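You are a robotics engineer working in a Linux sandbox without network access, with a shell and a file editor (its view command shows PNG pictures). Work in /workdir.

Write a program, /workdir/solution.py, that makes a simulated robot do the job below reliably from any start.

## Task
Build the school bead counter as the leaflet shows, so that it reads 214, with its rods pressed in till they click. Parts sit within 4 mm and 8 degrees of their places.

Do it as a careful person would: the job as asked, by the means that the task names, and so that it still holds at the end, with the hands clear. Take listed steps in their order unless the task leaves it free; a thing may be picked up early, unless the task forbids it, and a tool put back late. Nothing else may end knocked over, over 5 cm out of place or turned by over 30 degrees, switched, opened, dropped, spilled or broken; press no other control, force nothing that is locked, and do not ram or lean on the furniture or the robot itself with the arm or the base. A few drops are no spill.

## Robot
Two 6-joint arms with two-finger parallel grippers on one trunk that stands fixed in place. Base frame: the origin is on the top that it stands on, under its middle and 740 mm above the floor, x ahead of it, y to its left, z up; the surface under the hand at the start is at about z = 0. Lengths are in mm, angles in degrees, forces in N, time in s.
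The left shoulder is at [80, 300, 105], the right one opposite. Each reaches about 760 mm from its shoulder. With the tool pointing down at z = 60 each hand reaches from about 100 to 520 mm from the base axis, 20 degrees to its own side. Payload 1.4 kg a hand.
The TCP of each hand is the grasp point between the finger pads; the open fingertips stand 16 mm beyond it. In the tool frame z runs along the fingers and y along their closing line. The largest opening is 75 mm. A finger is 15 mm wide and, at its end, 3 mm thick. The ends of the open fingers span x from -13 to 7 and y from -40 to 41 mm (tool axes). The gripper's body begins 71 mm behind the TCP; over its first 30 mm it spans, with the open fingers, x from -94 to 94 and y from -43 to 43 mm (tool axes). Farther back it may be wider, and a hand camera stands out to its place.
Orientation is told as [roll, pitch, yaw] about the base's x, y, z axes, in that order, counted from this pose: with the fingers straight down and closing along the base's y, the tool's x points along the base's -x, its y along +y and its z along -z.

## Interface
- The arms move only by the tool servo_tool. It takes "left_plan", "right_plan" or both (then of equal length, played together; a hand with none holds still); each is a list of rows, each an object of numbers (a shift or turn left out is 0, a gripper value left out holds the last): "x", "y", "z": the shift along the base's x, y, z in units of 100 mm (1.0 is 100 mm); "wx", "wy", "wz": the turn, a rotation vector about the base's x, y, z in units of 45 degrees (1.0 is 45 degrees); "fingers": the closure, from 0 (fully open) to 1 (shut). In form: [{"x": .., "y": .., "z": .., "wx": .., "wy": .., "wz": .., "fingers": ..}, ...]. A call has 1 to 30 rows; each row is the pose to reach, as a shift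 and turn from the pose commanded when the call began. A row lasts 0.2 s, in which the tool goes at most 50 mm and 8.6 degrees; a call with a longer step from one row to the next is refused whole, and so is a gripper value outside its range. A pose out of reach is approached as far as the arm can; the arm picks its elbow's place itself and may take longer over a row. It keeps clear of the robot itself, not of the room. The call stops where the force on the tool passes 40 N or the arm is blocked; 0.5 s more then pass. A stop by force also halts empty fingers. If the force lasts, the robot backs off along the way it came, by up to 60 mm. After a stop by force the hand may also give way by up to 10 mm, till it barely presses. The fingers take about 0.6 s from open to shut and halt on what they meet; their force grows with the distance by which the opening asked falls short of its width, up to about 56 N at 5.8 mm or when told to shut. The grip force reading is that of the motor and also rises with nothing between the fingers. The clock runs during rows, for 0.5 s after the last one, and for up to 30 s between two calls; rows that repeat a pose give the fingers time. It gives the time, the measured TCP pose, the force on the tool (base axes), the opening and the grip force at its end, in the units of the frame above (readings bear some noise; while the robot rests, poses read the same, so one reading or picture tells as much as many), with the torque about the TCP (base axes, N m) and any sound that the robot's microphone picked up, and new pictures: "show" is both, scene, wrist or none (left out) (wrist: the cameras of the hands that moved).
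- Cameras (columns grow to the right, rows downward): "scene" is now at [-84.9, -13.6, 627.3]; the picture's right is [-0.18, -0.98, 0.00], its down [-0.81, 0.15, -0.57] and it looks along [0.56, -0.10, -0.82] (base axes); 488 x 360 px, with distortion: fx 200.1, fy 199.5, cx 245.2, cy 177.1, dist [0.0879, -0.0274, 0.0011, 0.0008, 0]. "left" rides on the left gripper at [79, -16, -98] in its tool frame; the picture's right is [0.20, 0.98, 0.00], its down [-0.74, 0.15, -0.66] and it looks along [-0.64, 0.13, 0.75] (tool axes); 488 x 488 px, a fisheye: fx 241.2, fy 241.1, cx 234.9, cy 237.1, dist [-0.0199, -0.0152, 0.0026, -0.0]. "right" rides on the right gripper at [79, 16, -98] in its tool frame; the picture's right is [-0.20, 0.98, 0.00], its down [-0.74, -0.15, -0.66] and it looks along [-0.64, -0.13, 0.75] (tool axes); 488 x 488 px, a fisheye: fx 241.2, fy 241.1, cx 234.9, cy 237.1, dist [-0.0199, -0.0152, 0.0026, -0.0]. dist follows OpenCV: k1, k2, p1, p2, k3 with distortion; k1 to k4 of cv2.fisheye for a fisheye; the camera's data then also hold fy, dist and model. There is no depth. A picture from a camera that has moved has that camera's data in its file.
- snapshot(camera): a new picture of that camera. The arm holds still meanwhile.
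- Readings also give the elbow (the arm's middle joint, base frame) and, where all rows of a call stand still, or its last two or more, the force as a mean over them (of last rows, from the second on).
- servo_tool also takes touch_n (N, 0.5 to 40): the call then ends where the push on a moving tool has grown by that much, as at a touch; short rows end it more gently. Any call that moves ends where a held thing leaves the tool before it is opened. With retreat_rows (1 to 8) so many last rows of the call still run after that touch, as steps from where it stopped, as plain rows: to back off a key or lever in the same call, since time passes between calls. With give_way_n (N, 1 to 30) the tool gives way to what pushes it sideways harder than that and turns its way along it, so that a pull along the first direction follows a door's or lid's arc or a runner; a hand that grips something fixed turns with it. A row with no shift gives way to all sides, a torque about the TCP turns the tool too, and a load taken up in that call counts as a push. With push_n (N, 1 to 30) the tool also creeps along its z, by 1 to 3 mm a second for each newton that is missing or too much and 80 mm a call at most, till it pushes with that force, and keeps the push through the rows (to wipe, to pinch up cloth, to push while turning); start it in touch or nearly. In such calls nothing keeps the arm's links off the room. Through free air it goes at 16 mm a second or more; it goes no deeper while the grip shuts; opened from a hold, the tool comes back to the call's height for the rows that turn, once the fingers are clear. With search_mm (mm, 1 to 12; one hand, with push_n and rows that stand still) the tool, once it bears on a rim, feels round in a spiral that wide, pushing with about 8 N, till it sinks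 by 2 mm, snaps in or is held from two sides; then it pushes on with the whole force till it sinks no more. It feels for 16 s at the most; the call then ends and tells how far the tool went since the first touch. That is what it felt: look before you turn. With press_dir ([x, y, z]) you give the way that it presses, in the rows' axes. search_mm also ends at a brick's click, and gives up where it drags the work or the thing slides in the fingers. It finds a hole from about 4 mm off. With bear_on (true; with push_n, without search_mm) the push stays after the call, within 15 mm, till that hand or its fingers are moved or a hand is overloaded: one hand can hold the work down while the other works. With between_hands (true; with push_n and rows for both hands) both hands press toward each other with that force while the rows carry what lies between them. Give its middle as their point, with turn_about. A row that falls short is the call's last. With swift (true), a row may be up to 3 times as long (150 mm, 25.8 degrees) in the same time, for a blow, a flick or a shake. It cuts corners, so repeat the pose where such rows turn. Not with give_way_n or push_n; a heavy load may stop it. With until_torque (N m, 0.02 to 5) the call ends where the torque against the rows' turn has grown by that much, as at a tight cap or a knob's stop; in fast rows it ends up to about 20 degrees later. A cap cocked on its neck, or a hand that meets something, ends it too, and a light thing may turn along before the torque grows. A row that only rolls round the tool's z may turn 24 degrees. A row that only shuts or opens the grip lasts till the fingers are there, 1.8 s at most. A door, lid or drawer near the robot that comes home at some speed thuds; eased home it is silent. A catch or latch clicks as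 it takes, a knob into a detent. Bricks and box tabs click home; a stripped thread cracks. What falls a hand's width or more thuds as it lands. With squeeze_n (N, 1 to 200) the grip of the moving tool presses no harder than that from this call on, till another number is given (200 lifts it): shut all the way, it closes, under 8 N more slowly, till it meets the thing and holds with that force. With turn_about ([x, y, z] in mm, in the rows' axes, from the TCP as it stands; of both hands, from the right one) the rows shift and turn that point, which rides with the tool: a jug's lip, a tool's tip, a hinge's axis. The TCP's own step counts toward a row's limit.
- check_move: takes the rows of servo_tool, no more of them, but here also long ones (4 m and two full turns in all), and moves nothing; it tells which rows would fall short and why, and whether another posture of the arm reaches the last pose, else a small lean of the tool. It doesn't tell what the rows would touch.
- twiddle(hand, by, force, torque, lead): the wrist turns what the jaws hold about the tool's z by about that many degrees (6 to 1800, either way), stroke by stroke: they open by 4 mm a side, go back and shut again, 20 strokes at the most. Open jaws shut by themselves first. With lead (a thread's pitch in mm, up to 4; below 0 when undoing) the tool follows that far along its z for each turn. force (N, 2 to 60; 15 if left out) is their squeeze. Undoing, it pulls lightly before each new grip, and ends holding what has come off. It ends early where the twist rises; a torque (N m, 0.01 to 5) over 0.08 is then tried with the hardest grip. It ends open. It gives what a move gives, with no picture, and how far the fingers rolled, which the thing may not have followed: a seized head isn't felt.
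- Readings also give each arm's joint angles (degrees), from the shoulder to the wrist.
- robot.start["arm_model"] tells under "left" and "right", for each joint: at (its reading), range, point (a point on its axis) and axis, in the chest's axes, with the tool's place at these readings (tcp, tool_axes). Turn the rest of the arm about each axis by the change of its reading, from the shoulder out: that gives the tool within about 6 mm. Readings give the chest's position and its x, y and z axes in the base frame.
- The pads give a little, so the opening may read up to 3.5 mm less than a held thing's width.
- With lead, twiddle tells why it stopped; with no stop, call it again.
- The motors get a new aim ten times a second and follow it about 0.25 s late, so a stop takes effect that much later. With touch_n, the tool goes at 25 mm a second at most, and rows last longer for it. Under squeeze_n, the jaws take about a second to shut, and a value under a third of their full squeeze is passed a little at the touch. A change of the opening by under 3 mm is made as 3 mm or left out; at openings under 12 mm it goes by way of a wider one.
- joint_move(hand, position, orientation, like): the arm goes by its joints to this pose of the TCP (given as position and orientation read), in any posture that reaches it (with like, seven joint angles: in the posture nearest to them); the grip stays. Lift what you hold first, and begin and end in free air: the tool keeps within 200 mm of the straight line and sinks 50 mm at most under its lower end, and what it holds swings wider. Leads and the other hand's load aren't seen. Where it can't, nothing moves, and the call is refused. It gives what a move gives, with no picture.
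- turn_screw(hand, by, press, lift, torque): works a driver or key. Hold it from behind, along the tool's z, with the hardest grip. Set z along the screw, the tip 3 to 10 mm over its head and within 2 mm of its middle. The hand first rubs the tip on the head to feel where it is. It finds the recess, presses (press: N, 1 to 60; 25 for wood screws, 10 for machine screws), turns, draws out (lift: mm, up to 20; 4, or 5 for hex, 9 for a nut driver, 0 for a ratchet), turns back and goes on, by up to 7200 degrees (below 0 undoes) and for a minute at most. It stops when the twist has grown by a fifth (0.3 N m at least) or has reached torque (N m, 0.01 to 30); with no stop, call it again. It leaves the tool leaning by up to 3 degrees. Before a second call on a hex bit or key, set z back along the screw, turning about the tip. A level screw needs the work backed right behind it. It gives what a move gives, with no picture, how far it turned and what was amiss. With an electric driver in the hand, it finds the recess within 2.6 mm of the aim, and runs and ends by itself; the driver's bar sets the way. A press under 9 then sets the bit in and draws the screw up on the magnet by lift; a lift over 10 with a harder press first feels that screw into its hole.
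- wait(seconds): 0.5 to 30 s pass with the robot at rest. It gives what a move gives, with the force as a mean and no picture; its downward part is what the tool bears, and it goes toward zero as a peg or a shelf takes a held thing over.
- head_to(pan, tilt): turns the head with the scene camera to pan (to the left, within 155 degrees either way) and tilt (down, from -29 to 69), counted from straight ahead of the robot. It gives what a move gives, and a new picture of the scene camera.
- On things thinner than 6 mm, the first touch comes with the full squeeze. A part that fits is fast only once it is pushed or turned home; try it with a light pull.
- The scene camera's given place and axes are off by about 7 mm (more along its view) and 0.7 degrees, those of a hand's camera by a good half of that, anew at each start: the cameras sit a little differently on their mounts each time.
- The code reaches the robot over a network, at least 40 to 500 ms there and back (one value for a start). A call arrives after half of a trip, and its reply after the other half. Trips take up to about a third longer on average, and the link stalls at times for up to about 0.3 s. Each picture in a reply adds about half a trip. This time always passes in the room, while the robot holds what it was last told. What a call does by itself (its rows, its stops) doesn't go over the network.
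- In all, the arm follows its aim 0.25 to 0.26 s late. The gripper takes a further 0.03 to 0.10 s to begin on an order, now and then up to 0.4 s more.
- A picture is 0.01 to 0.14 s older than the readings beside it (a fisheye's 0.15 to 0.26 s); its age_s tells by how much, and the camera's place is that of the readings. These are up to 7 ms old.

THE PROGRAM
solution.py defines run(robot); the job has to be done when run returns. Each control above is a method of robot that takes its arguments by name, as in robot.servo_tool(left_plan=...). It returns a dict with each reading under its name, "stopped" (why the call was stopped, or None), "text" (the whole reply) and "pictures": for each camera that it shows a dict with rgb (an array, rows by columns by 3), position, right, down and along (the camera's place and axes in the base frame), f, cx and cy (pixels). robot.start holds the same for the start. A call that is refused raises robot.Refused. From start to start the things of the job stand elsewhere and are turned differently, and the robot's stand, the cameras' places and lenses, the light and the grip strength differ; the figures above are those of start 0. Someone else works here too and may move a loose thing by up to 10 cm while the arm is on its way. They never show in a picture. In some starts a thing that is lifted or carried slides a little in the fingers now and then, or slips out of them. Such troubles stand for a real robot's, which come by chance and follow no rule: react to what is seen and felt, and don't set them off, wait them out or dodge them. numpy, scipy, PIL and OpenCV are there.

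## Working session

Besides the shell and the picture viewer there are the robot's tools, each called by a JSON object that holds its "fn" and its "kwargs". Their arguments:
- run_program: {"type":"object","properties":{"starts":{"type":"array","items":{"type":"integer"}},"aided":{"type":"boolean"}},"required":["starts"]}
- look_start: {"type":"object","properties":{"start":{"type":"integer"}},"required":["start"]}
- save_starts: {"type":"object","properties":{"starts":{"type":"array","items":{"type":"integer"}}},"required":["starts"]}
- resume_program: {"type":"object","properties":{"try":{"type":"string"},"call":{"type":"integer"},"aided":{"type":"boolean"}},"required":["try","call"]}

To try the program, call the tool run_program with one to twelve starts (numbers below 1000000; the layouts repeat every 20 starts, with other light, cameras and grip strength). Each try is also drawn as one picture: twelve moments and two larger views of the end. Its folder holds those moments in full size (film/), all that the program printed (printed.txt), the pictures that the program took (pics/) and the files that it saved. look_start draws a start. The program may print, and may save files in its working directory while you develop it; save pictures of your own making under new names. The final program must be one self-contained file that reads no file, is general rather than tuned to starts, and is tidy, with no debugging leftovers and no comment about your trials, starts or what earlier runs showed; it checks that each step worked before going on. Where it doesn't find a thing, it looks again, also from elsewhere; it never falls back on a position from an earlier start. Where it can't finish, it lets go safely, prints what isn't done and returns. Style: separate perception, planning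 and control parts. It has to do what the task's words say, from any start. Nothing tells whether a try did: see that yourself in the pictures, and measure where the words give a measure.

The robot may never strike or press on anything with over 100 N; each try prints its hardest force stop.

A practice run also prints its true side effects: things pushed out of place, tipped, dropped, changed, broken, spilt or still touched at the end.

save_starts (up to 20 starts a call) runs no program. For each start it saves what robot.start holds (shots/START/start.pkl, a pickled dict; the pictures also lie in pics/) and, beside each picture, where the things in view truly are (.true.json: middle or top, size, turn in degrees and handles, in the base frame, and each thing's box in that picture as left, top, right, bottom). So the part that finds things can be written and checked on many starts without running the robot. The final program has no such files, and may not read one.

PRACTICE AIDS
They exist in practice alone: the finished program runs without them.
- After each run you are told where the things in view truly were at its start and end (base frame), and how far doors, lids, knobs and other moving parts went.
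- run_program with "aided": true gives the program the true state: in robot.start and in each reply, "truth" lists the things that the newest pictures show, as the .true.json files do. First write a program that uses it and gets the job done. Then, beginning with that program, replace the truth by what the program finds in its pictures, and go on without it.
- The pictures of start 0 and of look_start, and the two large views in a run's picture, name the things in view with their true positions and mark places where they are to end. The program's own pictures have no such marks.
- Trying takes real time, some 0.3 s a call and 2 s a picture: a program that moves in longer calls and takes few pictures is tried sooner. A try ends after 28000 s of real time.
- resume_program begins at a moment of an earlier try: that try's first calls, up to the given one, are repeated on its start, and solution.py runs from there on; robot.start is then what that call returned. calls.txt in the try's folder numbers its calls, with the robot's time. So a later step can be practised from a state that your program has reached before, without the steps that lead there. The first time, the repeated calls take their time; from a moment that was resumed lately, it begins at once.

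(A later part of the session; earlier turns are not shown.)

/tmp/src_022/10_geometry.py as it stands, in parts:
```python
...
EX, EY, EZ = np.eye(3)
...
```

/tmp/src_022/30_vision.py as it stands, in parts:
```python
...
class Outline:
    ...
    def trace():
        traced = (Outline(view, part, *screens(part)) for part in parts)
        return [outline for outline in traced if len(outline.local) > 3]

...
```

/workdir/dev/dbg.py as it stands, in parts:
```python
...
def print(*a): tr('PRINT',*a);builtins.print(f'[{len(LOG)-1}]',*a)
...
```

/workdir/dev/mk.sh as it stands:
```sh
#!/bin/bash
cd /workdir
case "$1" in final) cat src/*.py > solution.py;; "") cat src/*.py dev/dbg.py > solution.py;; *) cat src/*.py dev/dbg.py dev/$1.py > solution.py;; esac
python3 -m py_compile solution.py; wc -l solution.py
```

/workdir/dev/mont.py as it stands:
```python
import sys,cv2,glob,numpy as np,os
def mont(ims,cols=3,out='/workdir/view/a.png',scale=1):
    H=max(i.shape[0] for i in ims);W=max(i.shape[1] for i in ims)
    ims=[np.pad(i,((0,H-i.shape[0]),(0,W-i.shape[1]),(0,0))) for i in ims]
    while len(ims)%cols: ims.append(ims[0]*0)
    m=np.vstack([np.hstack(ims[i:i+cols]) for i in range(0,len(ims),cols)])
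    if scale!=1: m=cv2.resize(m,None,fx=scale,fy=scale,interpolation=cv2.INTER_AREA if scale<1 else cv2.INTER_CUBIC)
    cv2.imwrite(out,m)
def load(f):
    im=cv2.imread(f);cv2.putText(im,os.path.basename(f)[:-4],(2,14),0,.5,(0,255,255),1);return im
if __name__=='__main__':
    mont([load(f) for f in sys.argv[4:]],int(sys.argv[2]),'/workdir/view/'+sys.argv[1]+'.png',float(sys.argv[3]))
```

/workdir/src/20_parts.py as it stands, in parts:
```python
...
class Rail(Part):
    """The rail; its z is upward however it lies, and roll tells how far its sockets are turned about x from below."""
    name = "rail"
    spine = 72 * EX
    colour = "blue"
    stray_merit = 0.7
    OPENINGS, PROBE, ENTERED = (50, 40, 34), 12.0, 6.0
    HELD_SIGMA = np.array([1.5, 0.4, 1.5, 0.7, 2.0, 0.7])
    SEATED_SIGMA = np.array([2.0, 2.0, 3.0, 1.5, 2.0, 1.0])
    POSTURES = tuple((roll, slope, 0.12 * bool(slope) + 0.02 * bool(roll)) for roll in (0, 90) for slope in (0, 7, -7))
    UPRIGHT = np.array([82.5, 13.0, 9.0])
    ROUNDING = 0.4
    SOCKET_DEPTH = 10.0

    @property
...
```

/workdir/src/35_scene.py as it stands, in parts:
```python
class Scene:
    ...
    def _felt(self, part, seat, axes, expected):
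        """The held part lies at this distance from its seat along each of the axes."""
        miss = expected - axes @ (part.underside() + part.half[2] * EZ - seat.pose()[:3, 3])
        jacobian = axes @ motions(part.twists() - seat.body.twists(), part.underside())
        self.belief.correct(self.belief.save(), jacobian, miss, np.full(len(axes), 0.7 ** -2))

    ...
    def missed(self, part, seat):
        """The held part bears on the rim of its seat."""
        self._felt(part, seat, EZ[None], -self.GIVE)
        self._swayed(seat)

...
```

```bash
cd /workdir; awk -F'[][ ]' '$2>=318 && $2<=345' runs/027_start138/trace.txt | cut -c1-230; python3 dev/mont.py a 3 0.7 runs/027_start138/o{345,350,478}.jpg
```

```text
[318 564s] push 0 rest [ 4.5  2.7 13.1] F [-0.6 -0.3  7.3] w 32.1
[318 564s] MISSED [-2.5 -6.  -1.8]
[319 566s] push 0 rest [1.1 0.8 1. ] F [ 0.3 -0.8 -1.2] w 32.1
[321 568s] look G*98 B99/r85/r92/r91/R99/R99/Y95/G99/G99 bt98 rt93/H99 | B [ 237.3 -123.9   15. ] e[1.3 6.1 0. ] | G [ 286.1 -158.5  183.3] e[ 2.1  6.5 -0.7] held [ 0.4  0.2 -0.9 -0.4  0.   0.2]
[324 571s] look G*98 B99/r93/r93/r92/R99/R99/Y98/G99/G99 bt99 rt93/H99 | B [ 237.4 -124.    15. ] e[1.4 6.  0. ] | G [ 285.7 -158.9  171.7] e[ 2.7  6.1 -0.3] held [ 0.4  0.2 -0.8 -0.5  0.1  0.2]
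[328 579s] push 0 rest [-0.3 -0.4  0.3] F [0.1 1.  0.4] w 32.1
[328 579s] entered [ -0.5  -1.4 -14.7]
[329 581s] push 0 rest [-0.6 -0.1  1.1] F [ 0.6 -0.6  0.6] w 32.1
[333 586s] look B99/r96/r93/r91/R99/R99/Y98/G99/G99 bt98 rt99/H99 | G [ 286.5 -158.4   75.6] e[ 1.5  5.6 -0.4] seat [-0.1 -0.5  0.1  0.  -0.   0. ]
[333 586s] == setting the rail on
[334 586s] chosen Grip r [ 247. -421.   26.] L12 d-49 m42 66.6 [10.0] rejected 0
[334 586s] PICK rail r [ 247. -421.   26.] L12 d-49 m42 o 50
[337 595s] look rt99/H99 RL99 | RL [ 244.5 -398.5   13. ] e[1.5 6.5 0. ]
[339 598s] look rt99/H90 RL99 | RL [ 244.5 -398.6   13. ] e[1.5 6.4 0. ]
[341 602s] grasped 25.1 [23.3 -0.   6.9] [-11.8  -0.  -56.1]
[342 602s] chosen Stance r [ 254. -138.  180.] L12 d-75 m7 12.4 None rejected 0
[345 610s] look RL*99 B99 rt89/H99 | B [ 236.8 -124.4   15. ] e[0.8 5.6 0. ] | RL [ 236.4 -126.   197.3] e[2.4 5.  2.3] held [-0.7  0.4 -1.2  0.1  1.   0. ]
```

View /workdir/view/a.png

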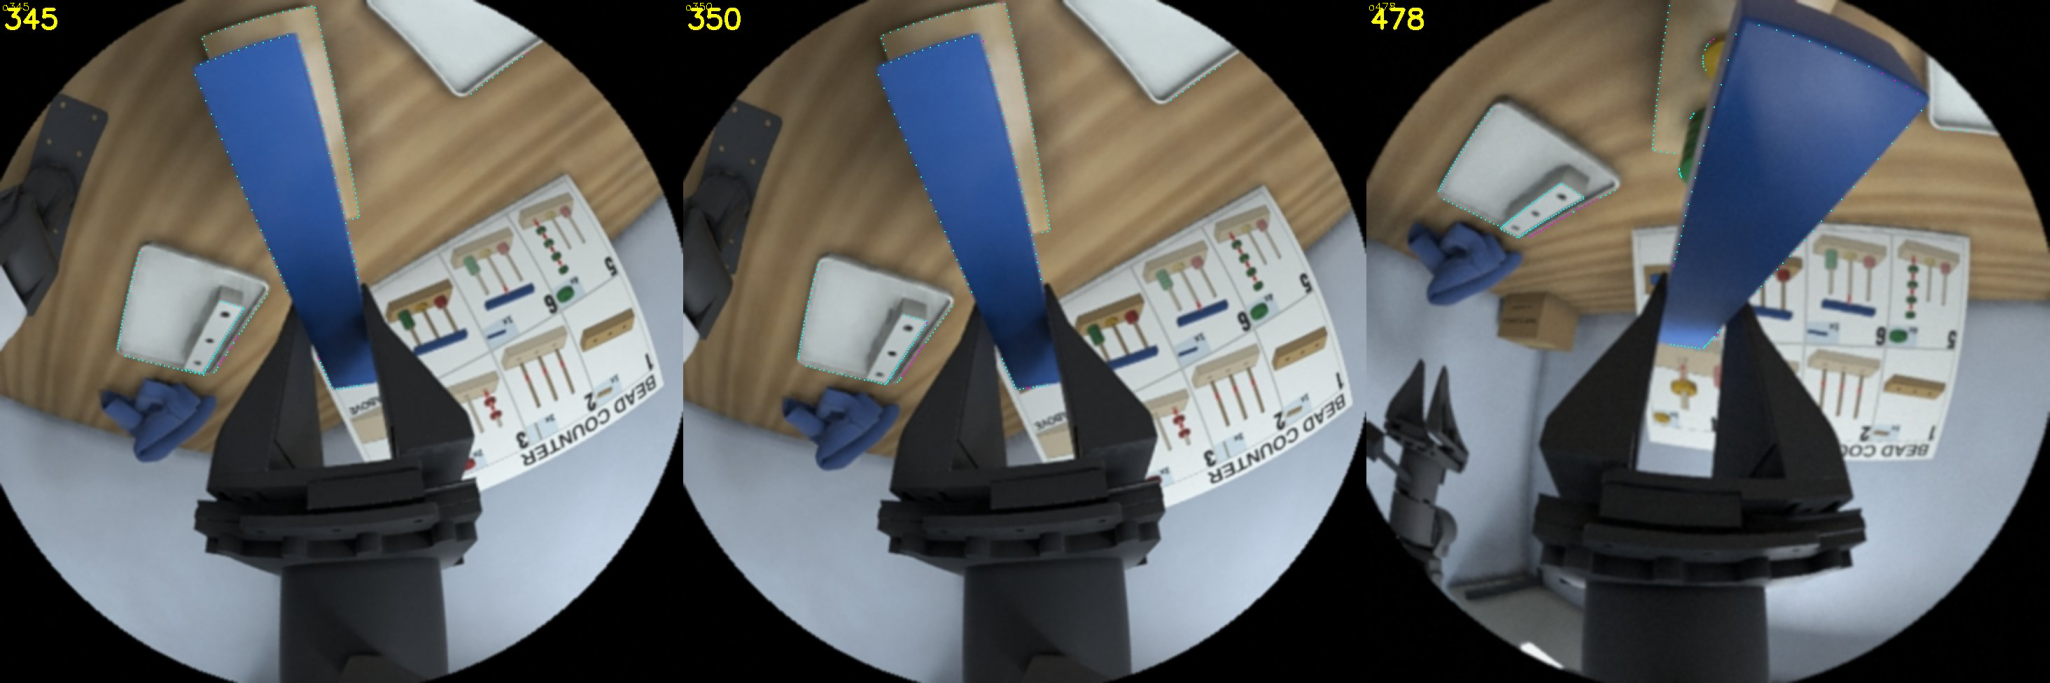

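```bash
cd /workdir; cat > /tmp/t7.py <<'E'
import glob,re,numpy as np
rows=[]
for f in sorted(glob.glob('/workdir/runs/0[12]*/trace.txt')):
    if int(f.split('/')[3][:3])<15: continue
    L=open(f).read().split('\n')
    try: k=next(i for i,l in enumerate(L) if 'setting the rail on' in l)
    except StopIteration: continue
    e=None;n=0;out=[]
    for j in range(k,len(L)):
        l=L[j]
        m=re.search(r'RL \[[^\]]*\] e\[([^\]]*)\] held',l)
        if m: e=float(m.group(1).split()[2])
        m=re.search(r'(MISSED|entered) \[([^\]]*)\]',l)
        if m and e is not None:
            g=[float(x) for x in m.group(2).split()]
            p=re.search(r'rest \[([^\]]*)\] F \[([^\]]*)\]',L[j-1]); q=re.search(r'rest \[([^\]]*)\]',L[j+1])
            out.append(f"{m.group(1)[0]}{g[2]:.1f}({g[2]-e:.1f},F{float(p.group(2).split()[2]):.0f}"+(f",>{float(q.group(1).split()[2])-10:.1f}" if q and m.group(1)[0]=='e' else '')+')')
    if out: rows.append(f.split('/')[3].replace('_start',':')[1:]+' '+' '.join(out[:3]))
print(' | '.join(rows))
E
python3 /tmp/t7.py
```

```text
15:16 e-6.6(-8.2,F2,>-8.1) | 15:26 e-10.9(-8.8,F1,>-11.2) | 15:28 e-8.3(-9.1,F3,>-9.7) | 15:30 e-7.8(-9.5,F2,>-10.0) | 15:31 e-10.2(-9.9,F2,>-10.3) | 15:32 e-7.9(-8.6,F2,>-9.8) | 15:33 e-10.4(-9.6,F0,>-11.2) | 15:39 e-9.5(-10.4,F3,>-10.4) | 15:43 e-7.5(-9.0,F2,>-9.3) | 15:46 e-9.3(-10.0,F1,>-9.7) | 17:41 e-7.2(-8.9,F2,>-9.6) | 17:42 e-9.7(-10.0,F1,>-10.1) | 17:48 e-8.4(-8.3,F2,>-10.9) | 17:52 e-8.6(-9.7,F2,>-9.5) | 17:55 e-9.6(-8.3,F2,>-11.2) | 18:51 e-9.3(-9.0,F4,>-10.3) | 18:53 e-11.1(-9.2,F1,>-11.2) | 18:56 e-9.0(-9.9,F1,>-10.1) | 18:57 e-8.4(-9.1,F2,>-10.0) | 18:58 e-6.8(-8.4,F2,>-8.9) | 18:59 e-8.2(-8.8,F3,>-9.7) | 18:60 e-8.3(-9.2,F3,>-10.0) | 18:61 M-2.7(-2.6,F4) e-7.8(-9.0,F3,>-9.7) | 18:62 e-9.8(-9.6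,F1,>-10.1) | 18:63 e-6.9(-8.8,F2,>-7.4) | 18:66 e-10.7(-10.0,F0,>-10.9) | 18:67 e-8.7(-10.2,F2,>-10.8) | 19:69 e-7.5(-7.8,F2,>-9.3) | 19:70 e-6.6(-8.5,F5,>-8.1) | 19:71 e-9.8(-8.8,F1,>-10.0) | 19:72 e-6.7(-8.8,F4,>-8.5) | 19:75 e-9.0(-9.1,F1,>-9.8) | 20:68 e-7.9(-8.2,F1,>-10.0) | 20:70 e-8.5(-8.7,F4,>-9.8) | 21:75 e-10.0(-9.2,F-0,>-10.7) | 23:100 e-8.0(-8.4,F3,>-9.6) | 25:111 e-9.8(-10.2,F2,>-10.1) | 25:112 e-7.0(-8.6,F4,>-9.7) | 25:113 e-8.2(-8.2,F2,>-9.9) | 25:114 e-10.7(-10.5,F2,>-11.1) | 25:115 e-8.7(-9.3,F2,>-10.2) | 25:116 e-7.8(-9.2,F2,>-9.1) | 25:117 e-7.8(-8.6,F3,>-9.5) | 25:118 e-7.3(-8.9,F3,>-8.0) | 25:119 e-8.5(-9.1,F3,>-10.0) | 25:120 e-6.1(-8.6,F7,>-7.9) | 25:123 e-7.8(-8.6,F3,>-9.8) | 25:126 e-10.1(-9.7,F1,>-10.4) | 26:129 e-9.9(-10.1,F1,>-10.4) | 26:130 e-7.1(-8.8,F4,>-9.3) | 26:131 e-8.6(-7.7,F2,>-8.9) | 26:133 e-7.9(-9.3,F3,>-9.5) | 26:134 e-7.9(-9.0,F3,>-10.0) | 26:139 e-9.1(-10.3,F2,>-9.9) | 26:140 e-8.0(-9.4,F3,>-10.4) | 26:141 e-9.9(-9.3,F1,>-10.3) | 26:142 e-9.4(-10.0,F2,>-9.8) | 26:143 e-8.5(-9.4,F1,>-9.0) | 26:146 e-9.4(-10.3,F3,>-9.9) | 27:132 e-8.2(-9.1,F3,>-10.1) | 27:135 e-7.9(-9.0,F2,>-9.2) | 27:136 e-6.5(-7.3,F3,>-8.3) | 27:137 e-9.7(-9.7,F2,>-10.8) | 27:138 M-4.8(-7.9,F2) M-5.3(-9.5,F4) M-4.0(-9.0,F4) | 27:144 e-6.8(-8.0,F3,>-7.9) | 27:145 e-8.6(-9.1,F3,>-10.5) | 27:147 M-5.7(-6.4,F3) e-7.0(-9.5,F2,>-9.2) | 27:148 e-8.7(-10.1,F4,>-9.9) | 27:149 e-8.0(-8.2,F2,>-9.1) | 27:156 e-8.5(-9.8,F2,>-9.1) | 27:159 e-10.5(-10.2,F0,>-11.1)
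```

```bash
cd /workdir; python3 - <<'E'
import sys; sys.path.insert(0,'dev'); from ed import *
sub(P,'(50, 40, 34), 12.0, 6.0','(50, 40, 34), 12.0, 4.5')
sub(S,'''        """The held part bears on the rim of its seat."""
        self._felt(part, seat, EZ[None], -self.GIVE)
''','''        """The held part bears on the rim of its seat, which tells its height; but the rail may hang aslant."""
        if part is not self.rail:
            self._felt(part, seat, EZ[None], -self.GIVE)
''')
E
grep -n "PROBE, ENTERED" src/*.py
cat > /tmp/t8.py <<'E'
import glob,re,numpy as np,collections
D=collections.defaultdict(list)
for f in sorted(glob.glob('/workdir/runs/0[12]*/trace.txt')):
    if int(f.split('/')[3][:3])<17: continue
    step=''
    for l in open(f):
        if '==' in l: step='rod' if 'rod' in l else 'bead' if 'bead' in l else 'rail'
        m=re.search(r'(MISSED|entered) \[([^\]]*)\]',l)
        if m: D[step,m.group(1)].append((float(m.group(2).split()[2]),f.split('/')[3].replace('_start',':')[1:]))
for k,v in sorted(D.items()):
    v.sort(reverse=k[1]=='entered');print(k,len(v),np.percentile([x[0] for x in v],[5,50,95]).round(1),v[:7])
E
python3 /tmp/t8.py
```

```text
src/20_parts.py:246:    OPENINGS, PROBE, ENTERED = (34,), 13.0, 4.5
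src/20_parts.py:290:    OPENINGS, PROBE, ENTERED = (50, 44), 15.0, 7.5
src/20_parts.py:323:    OPENINGS, PROBE, ENTERED = (50, 40, 34), 12.0, 4.5
('bead', 'MISSED') 29 [-4.1 -1.5 -0.2] [(-6.2, '26:136'), (-4.2, '26:136'), (-3.9, '26:136'), (-3.4, '26:136'), (-2.8, '17:54'), (-2.7, '17:52'), (-2.7, '26:133')]
('bead', 'entered') 447 [-16.3 -14.8 -12.9] [(-7.7, '25:123'), (-7.9, '27:132'), (-12.1, '27:159'), (-12.1, '26:134'), (-12.2, '18:63'), (-12.2, '18:63'), (-12.3, '26:141')]
('rail', 'MISSED') 12 [-5.5 -4.   1.3] [(-5.7, '27:147'), (-5.3, '27:138'), (-5.2, '27:138'), (-4.8, '27:138'), (-4.5, '27:138'), (-4.0, '27:138'), (-3.9, '27:138')]
('rail', 'entered') 62 [-10.5  -8.4  -6.6] [(-4.5, '19:74'), (-6.1, '25:120'), (-6.5, '27:136'), (-6.6, '19:70'), (-6.7, '19:72'), (-6.8, '27:144'), (-6.8, '27:138')]
('rod', 'MISSED') 42 [-2.7 -0.6  0.3] [(-3.5, '19:74'), (-3.0, '19:74'), (-2.7, '17:48'), (-2.7, '19:74'), (-2.6, '19:74'), (-2.5, '17:54'), (-2.5, '19:74')]
('rod', 'entered') 217 [-9.8 -7.6 -6.5] [(-6.0, '18:62'), (-6.1, '18:67'), (-6.3, '19:68'), (-6.4, '27:147'), (-6.4, '25:119'), (-6.4, '17:41'), (-6.5, '27:145')]
```

```bash
cd /workdir; dev/mk.sh
```

```text
2745 solution.py
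```

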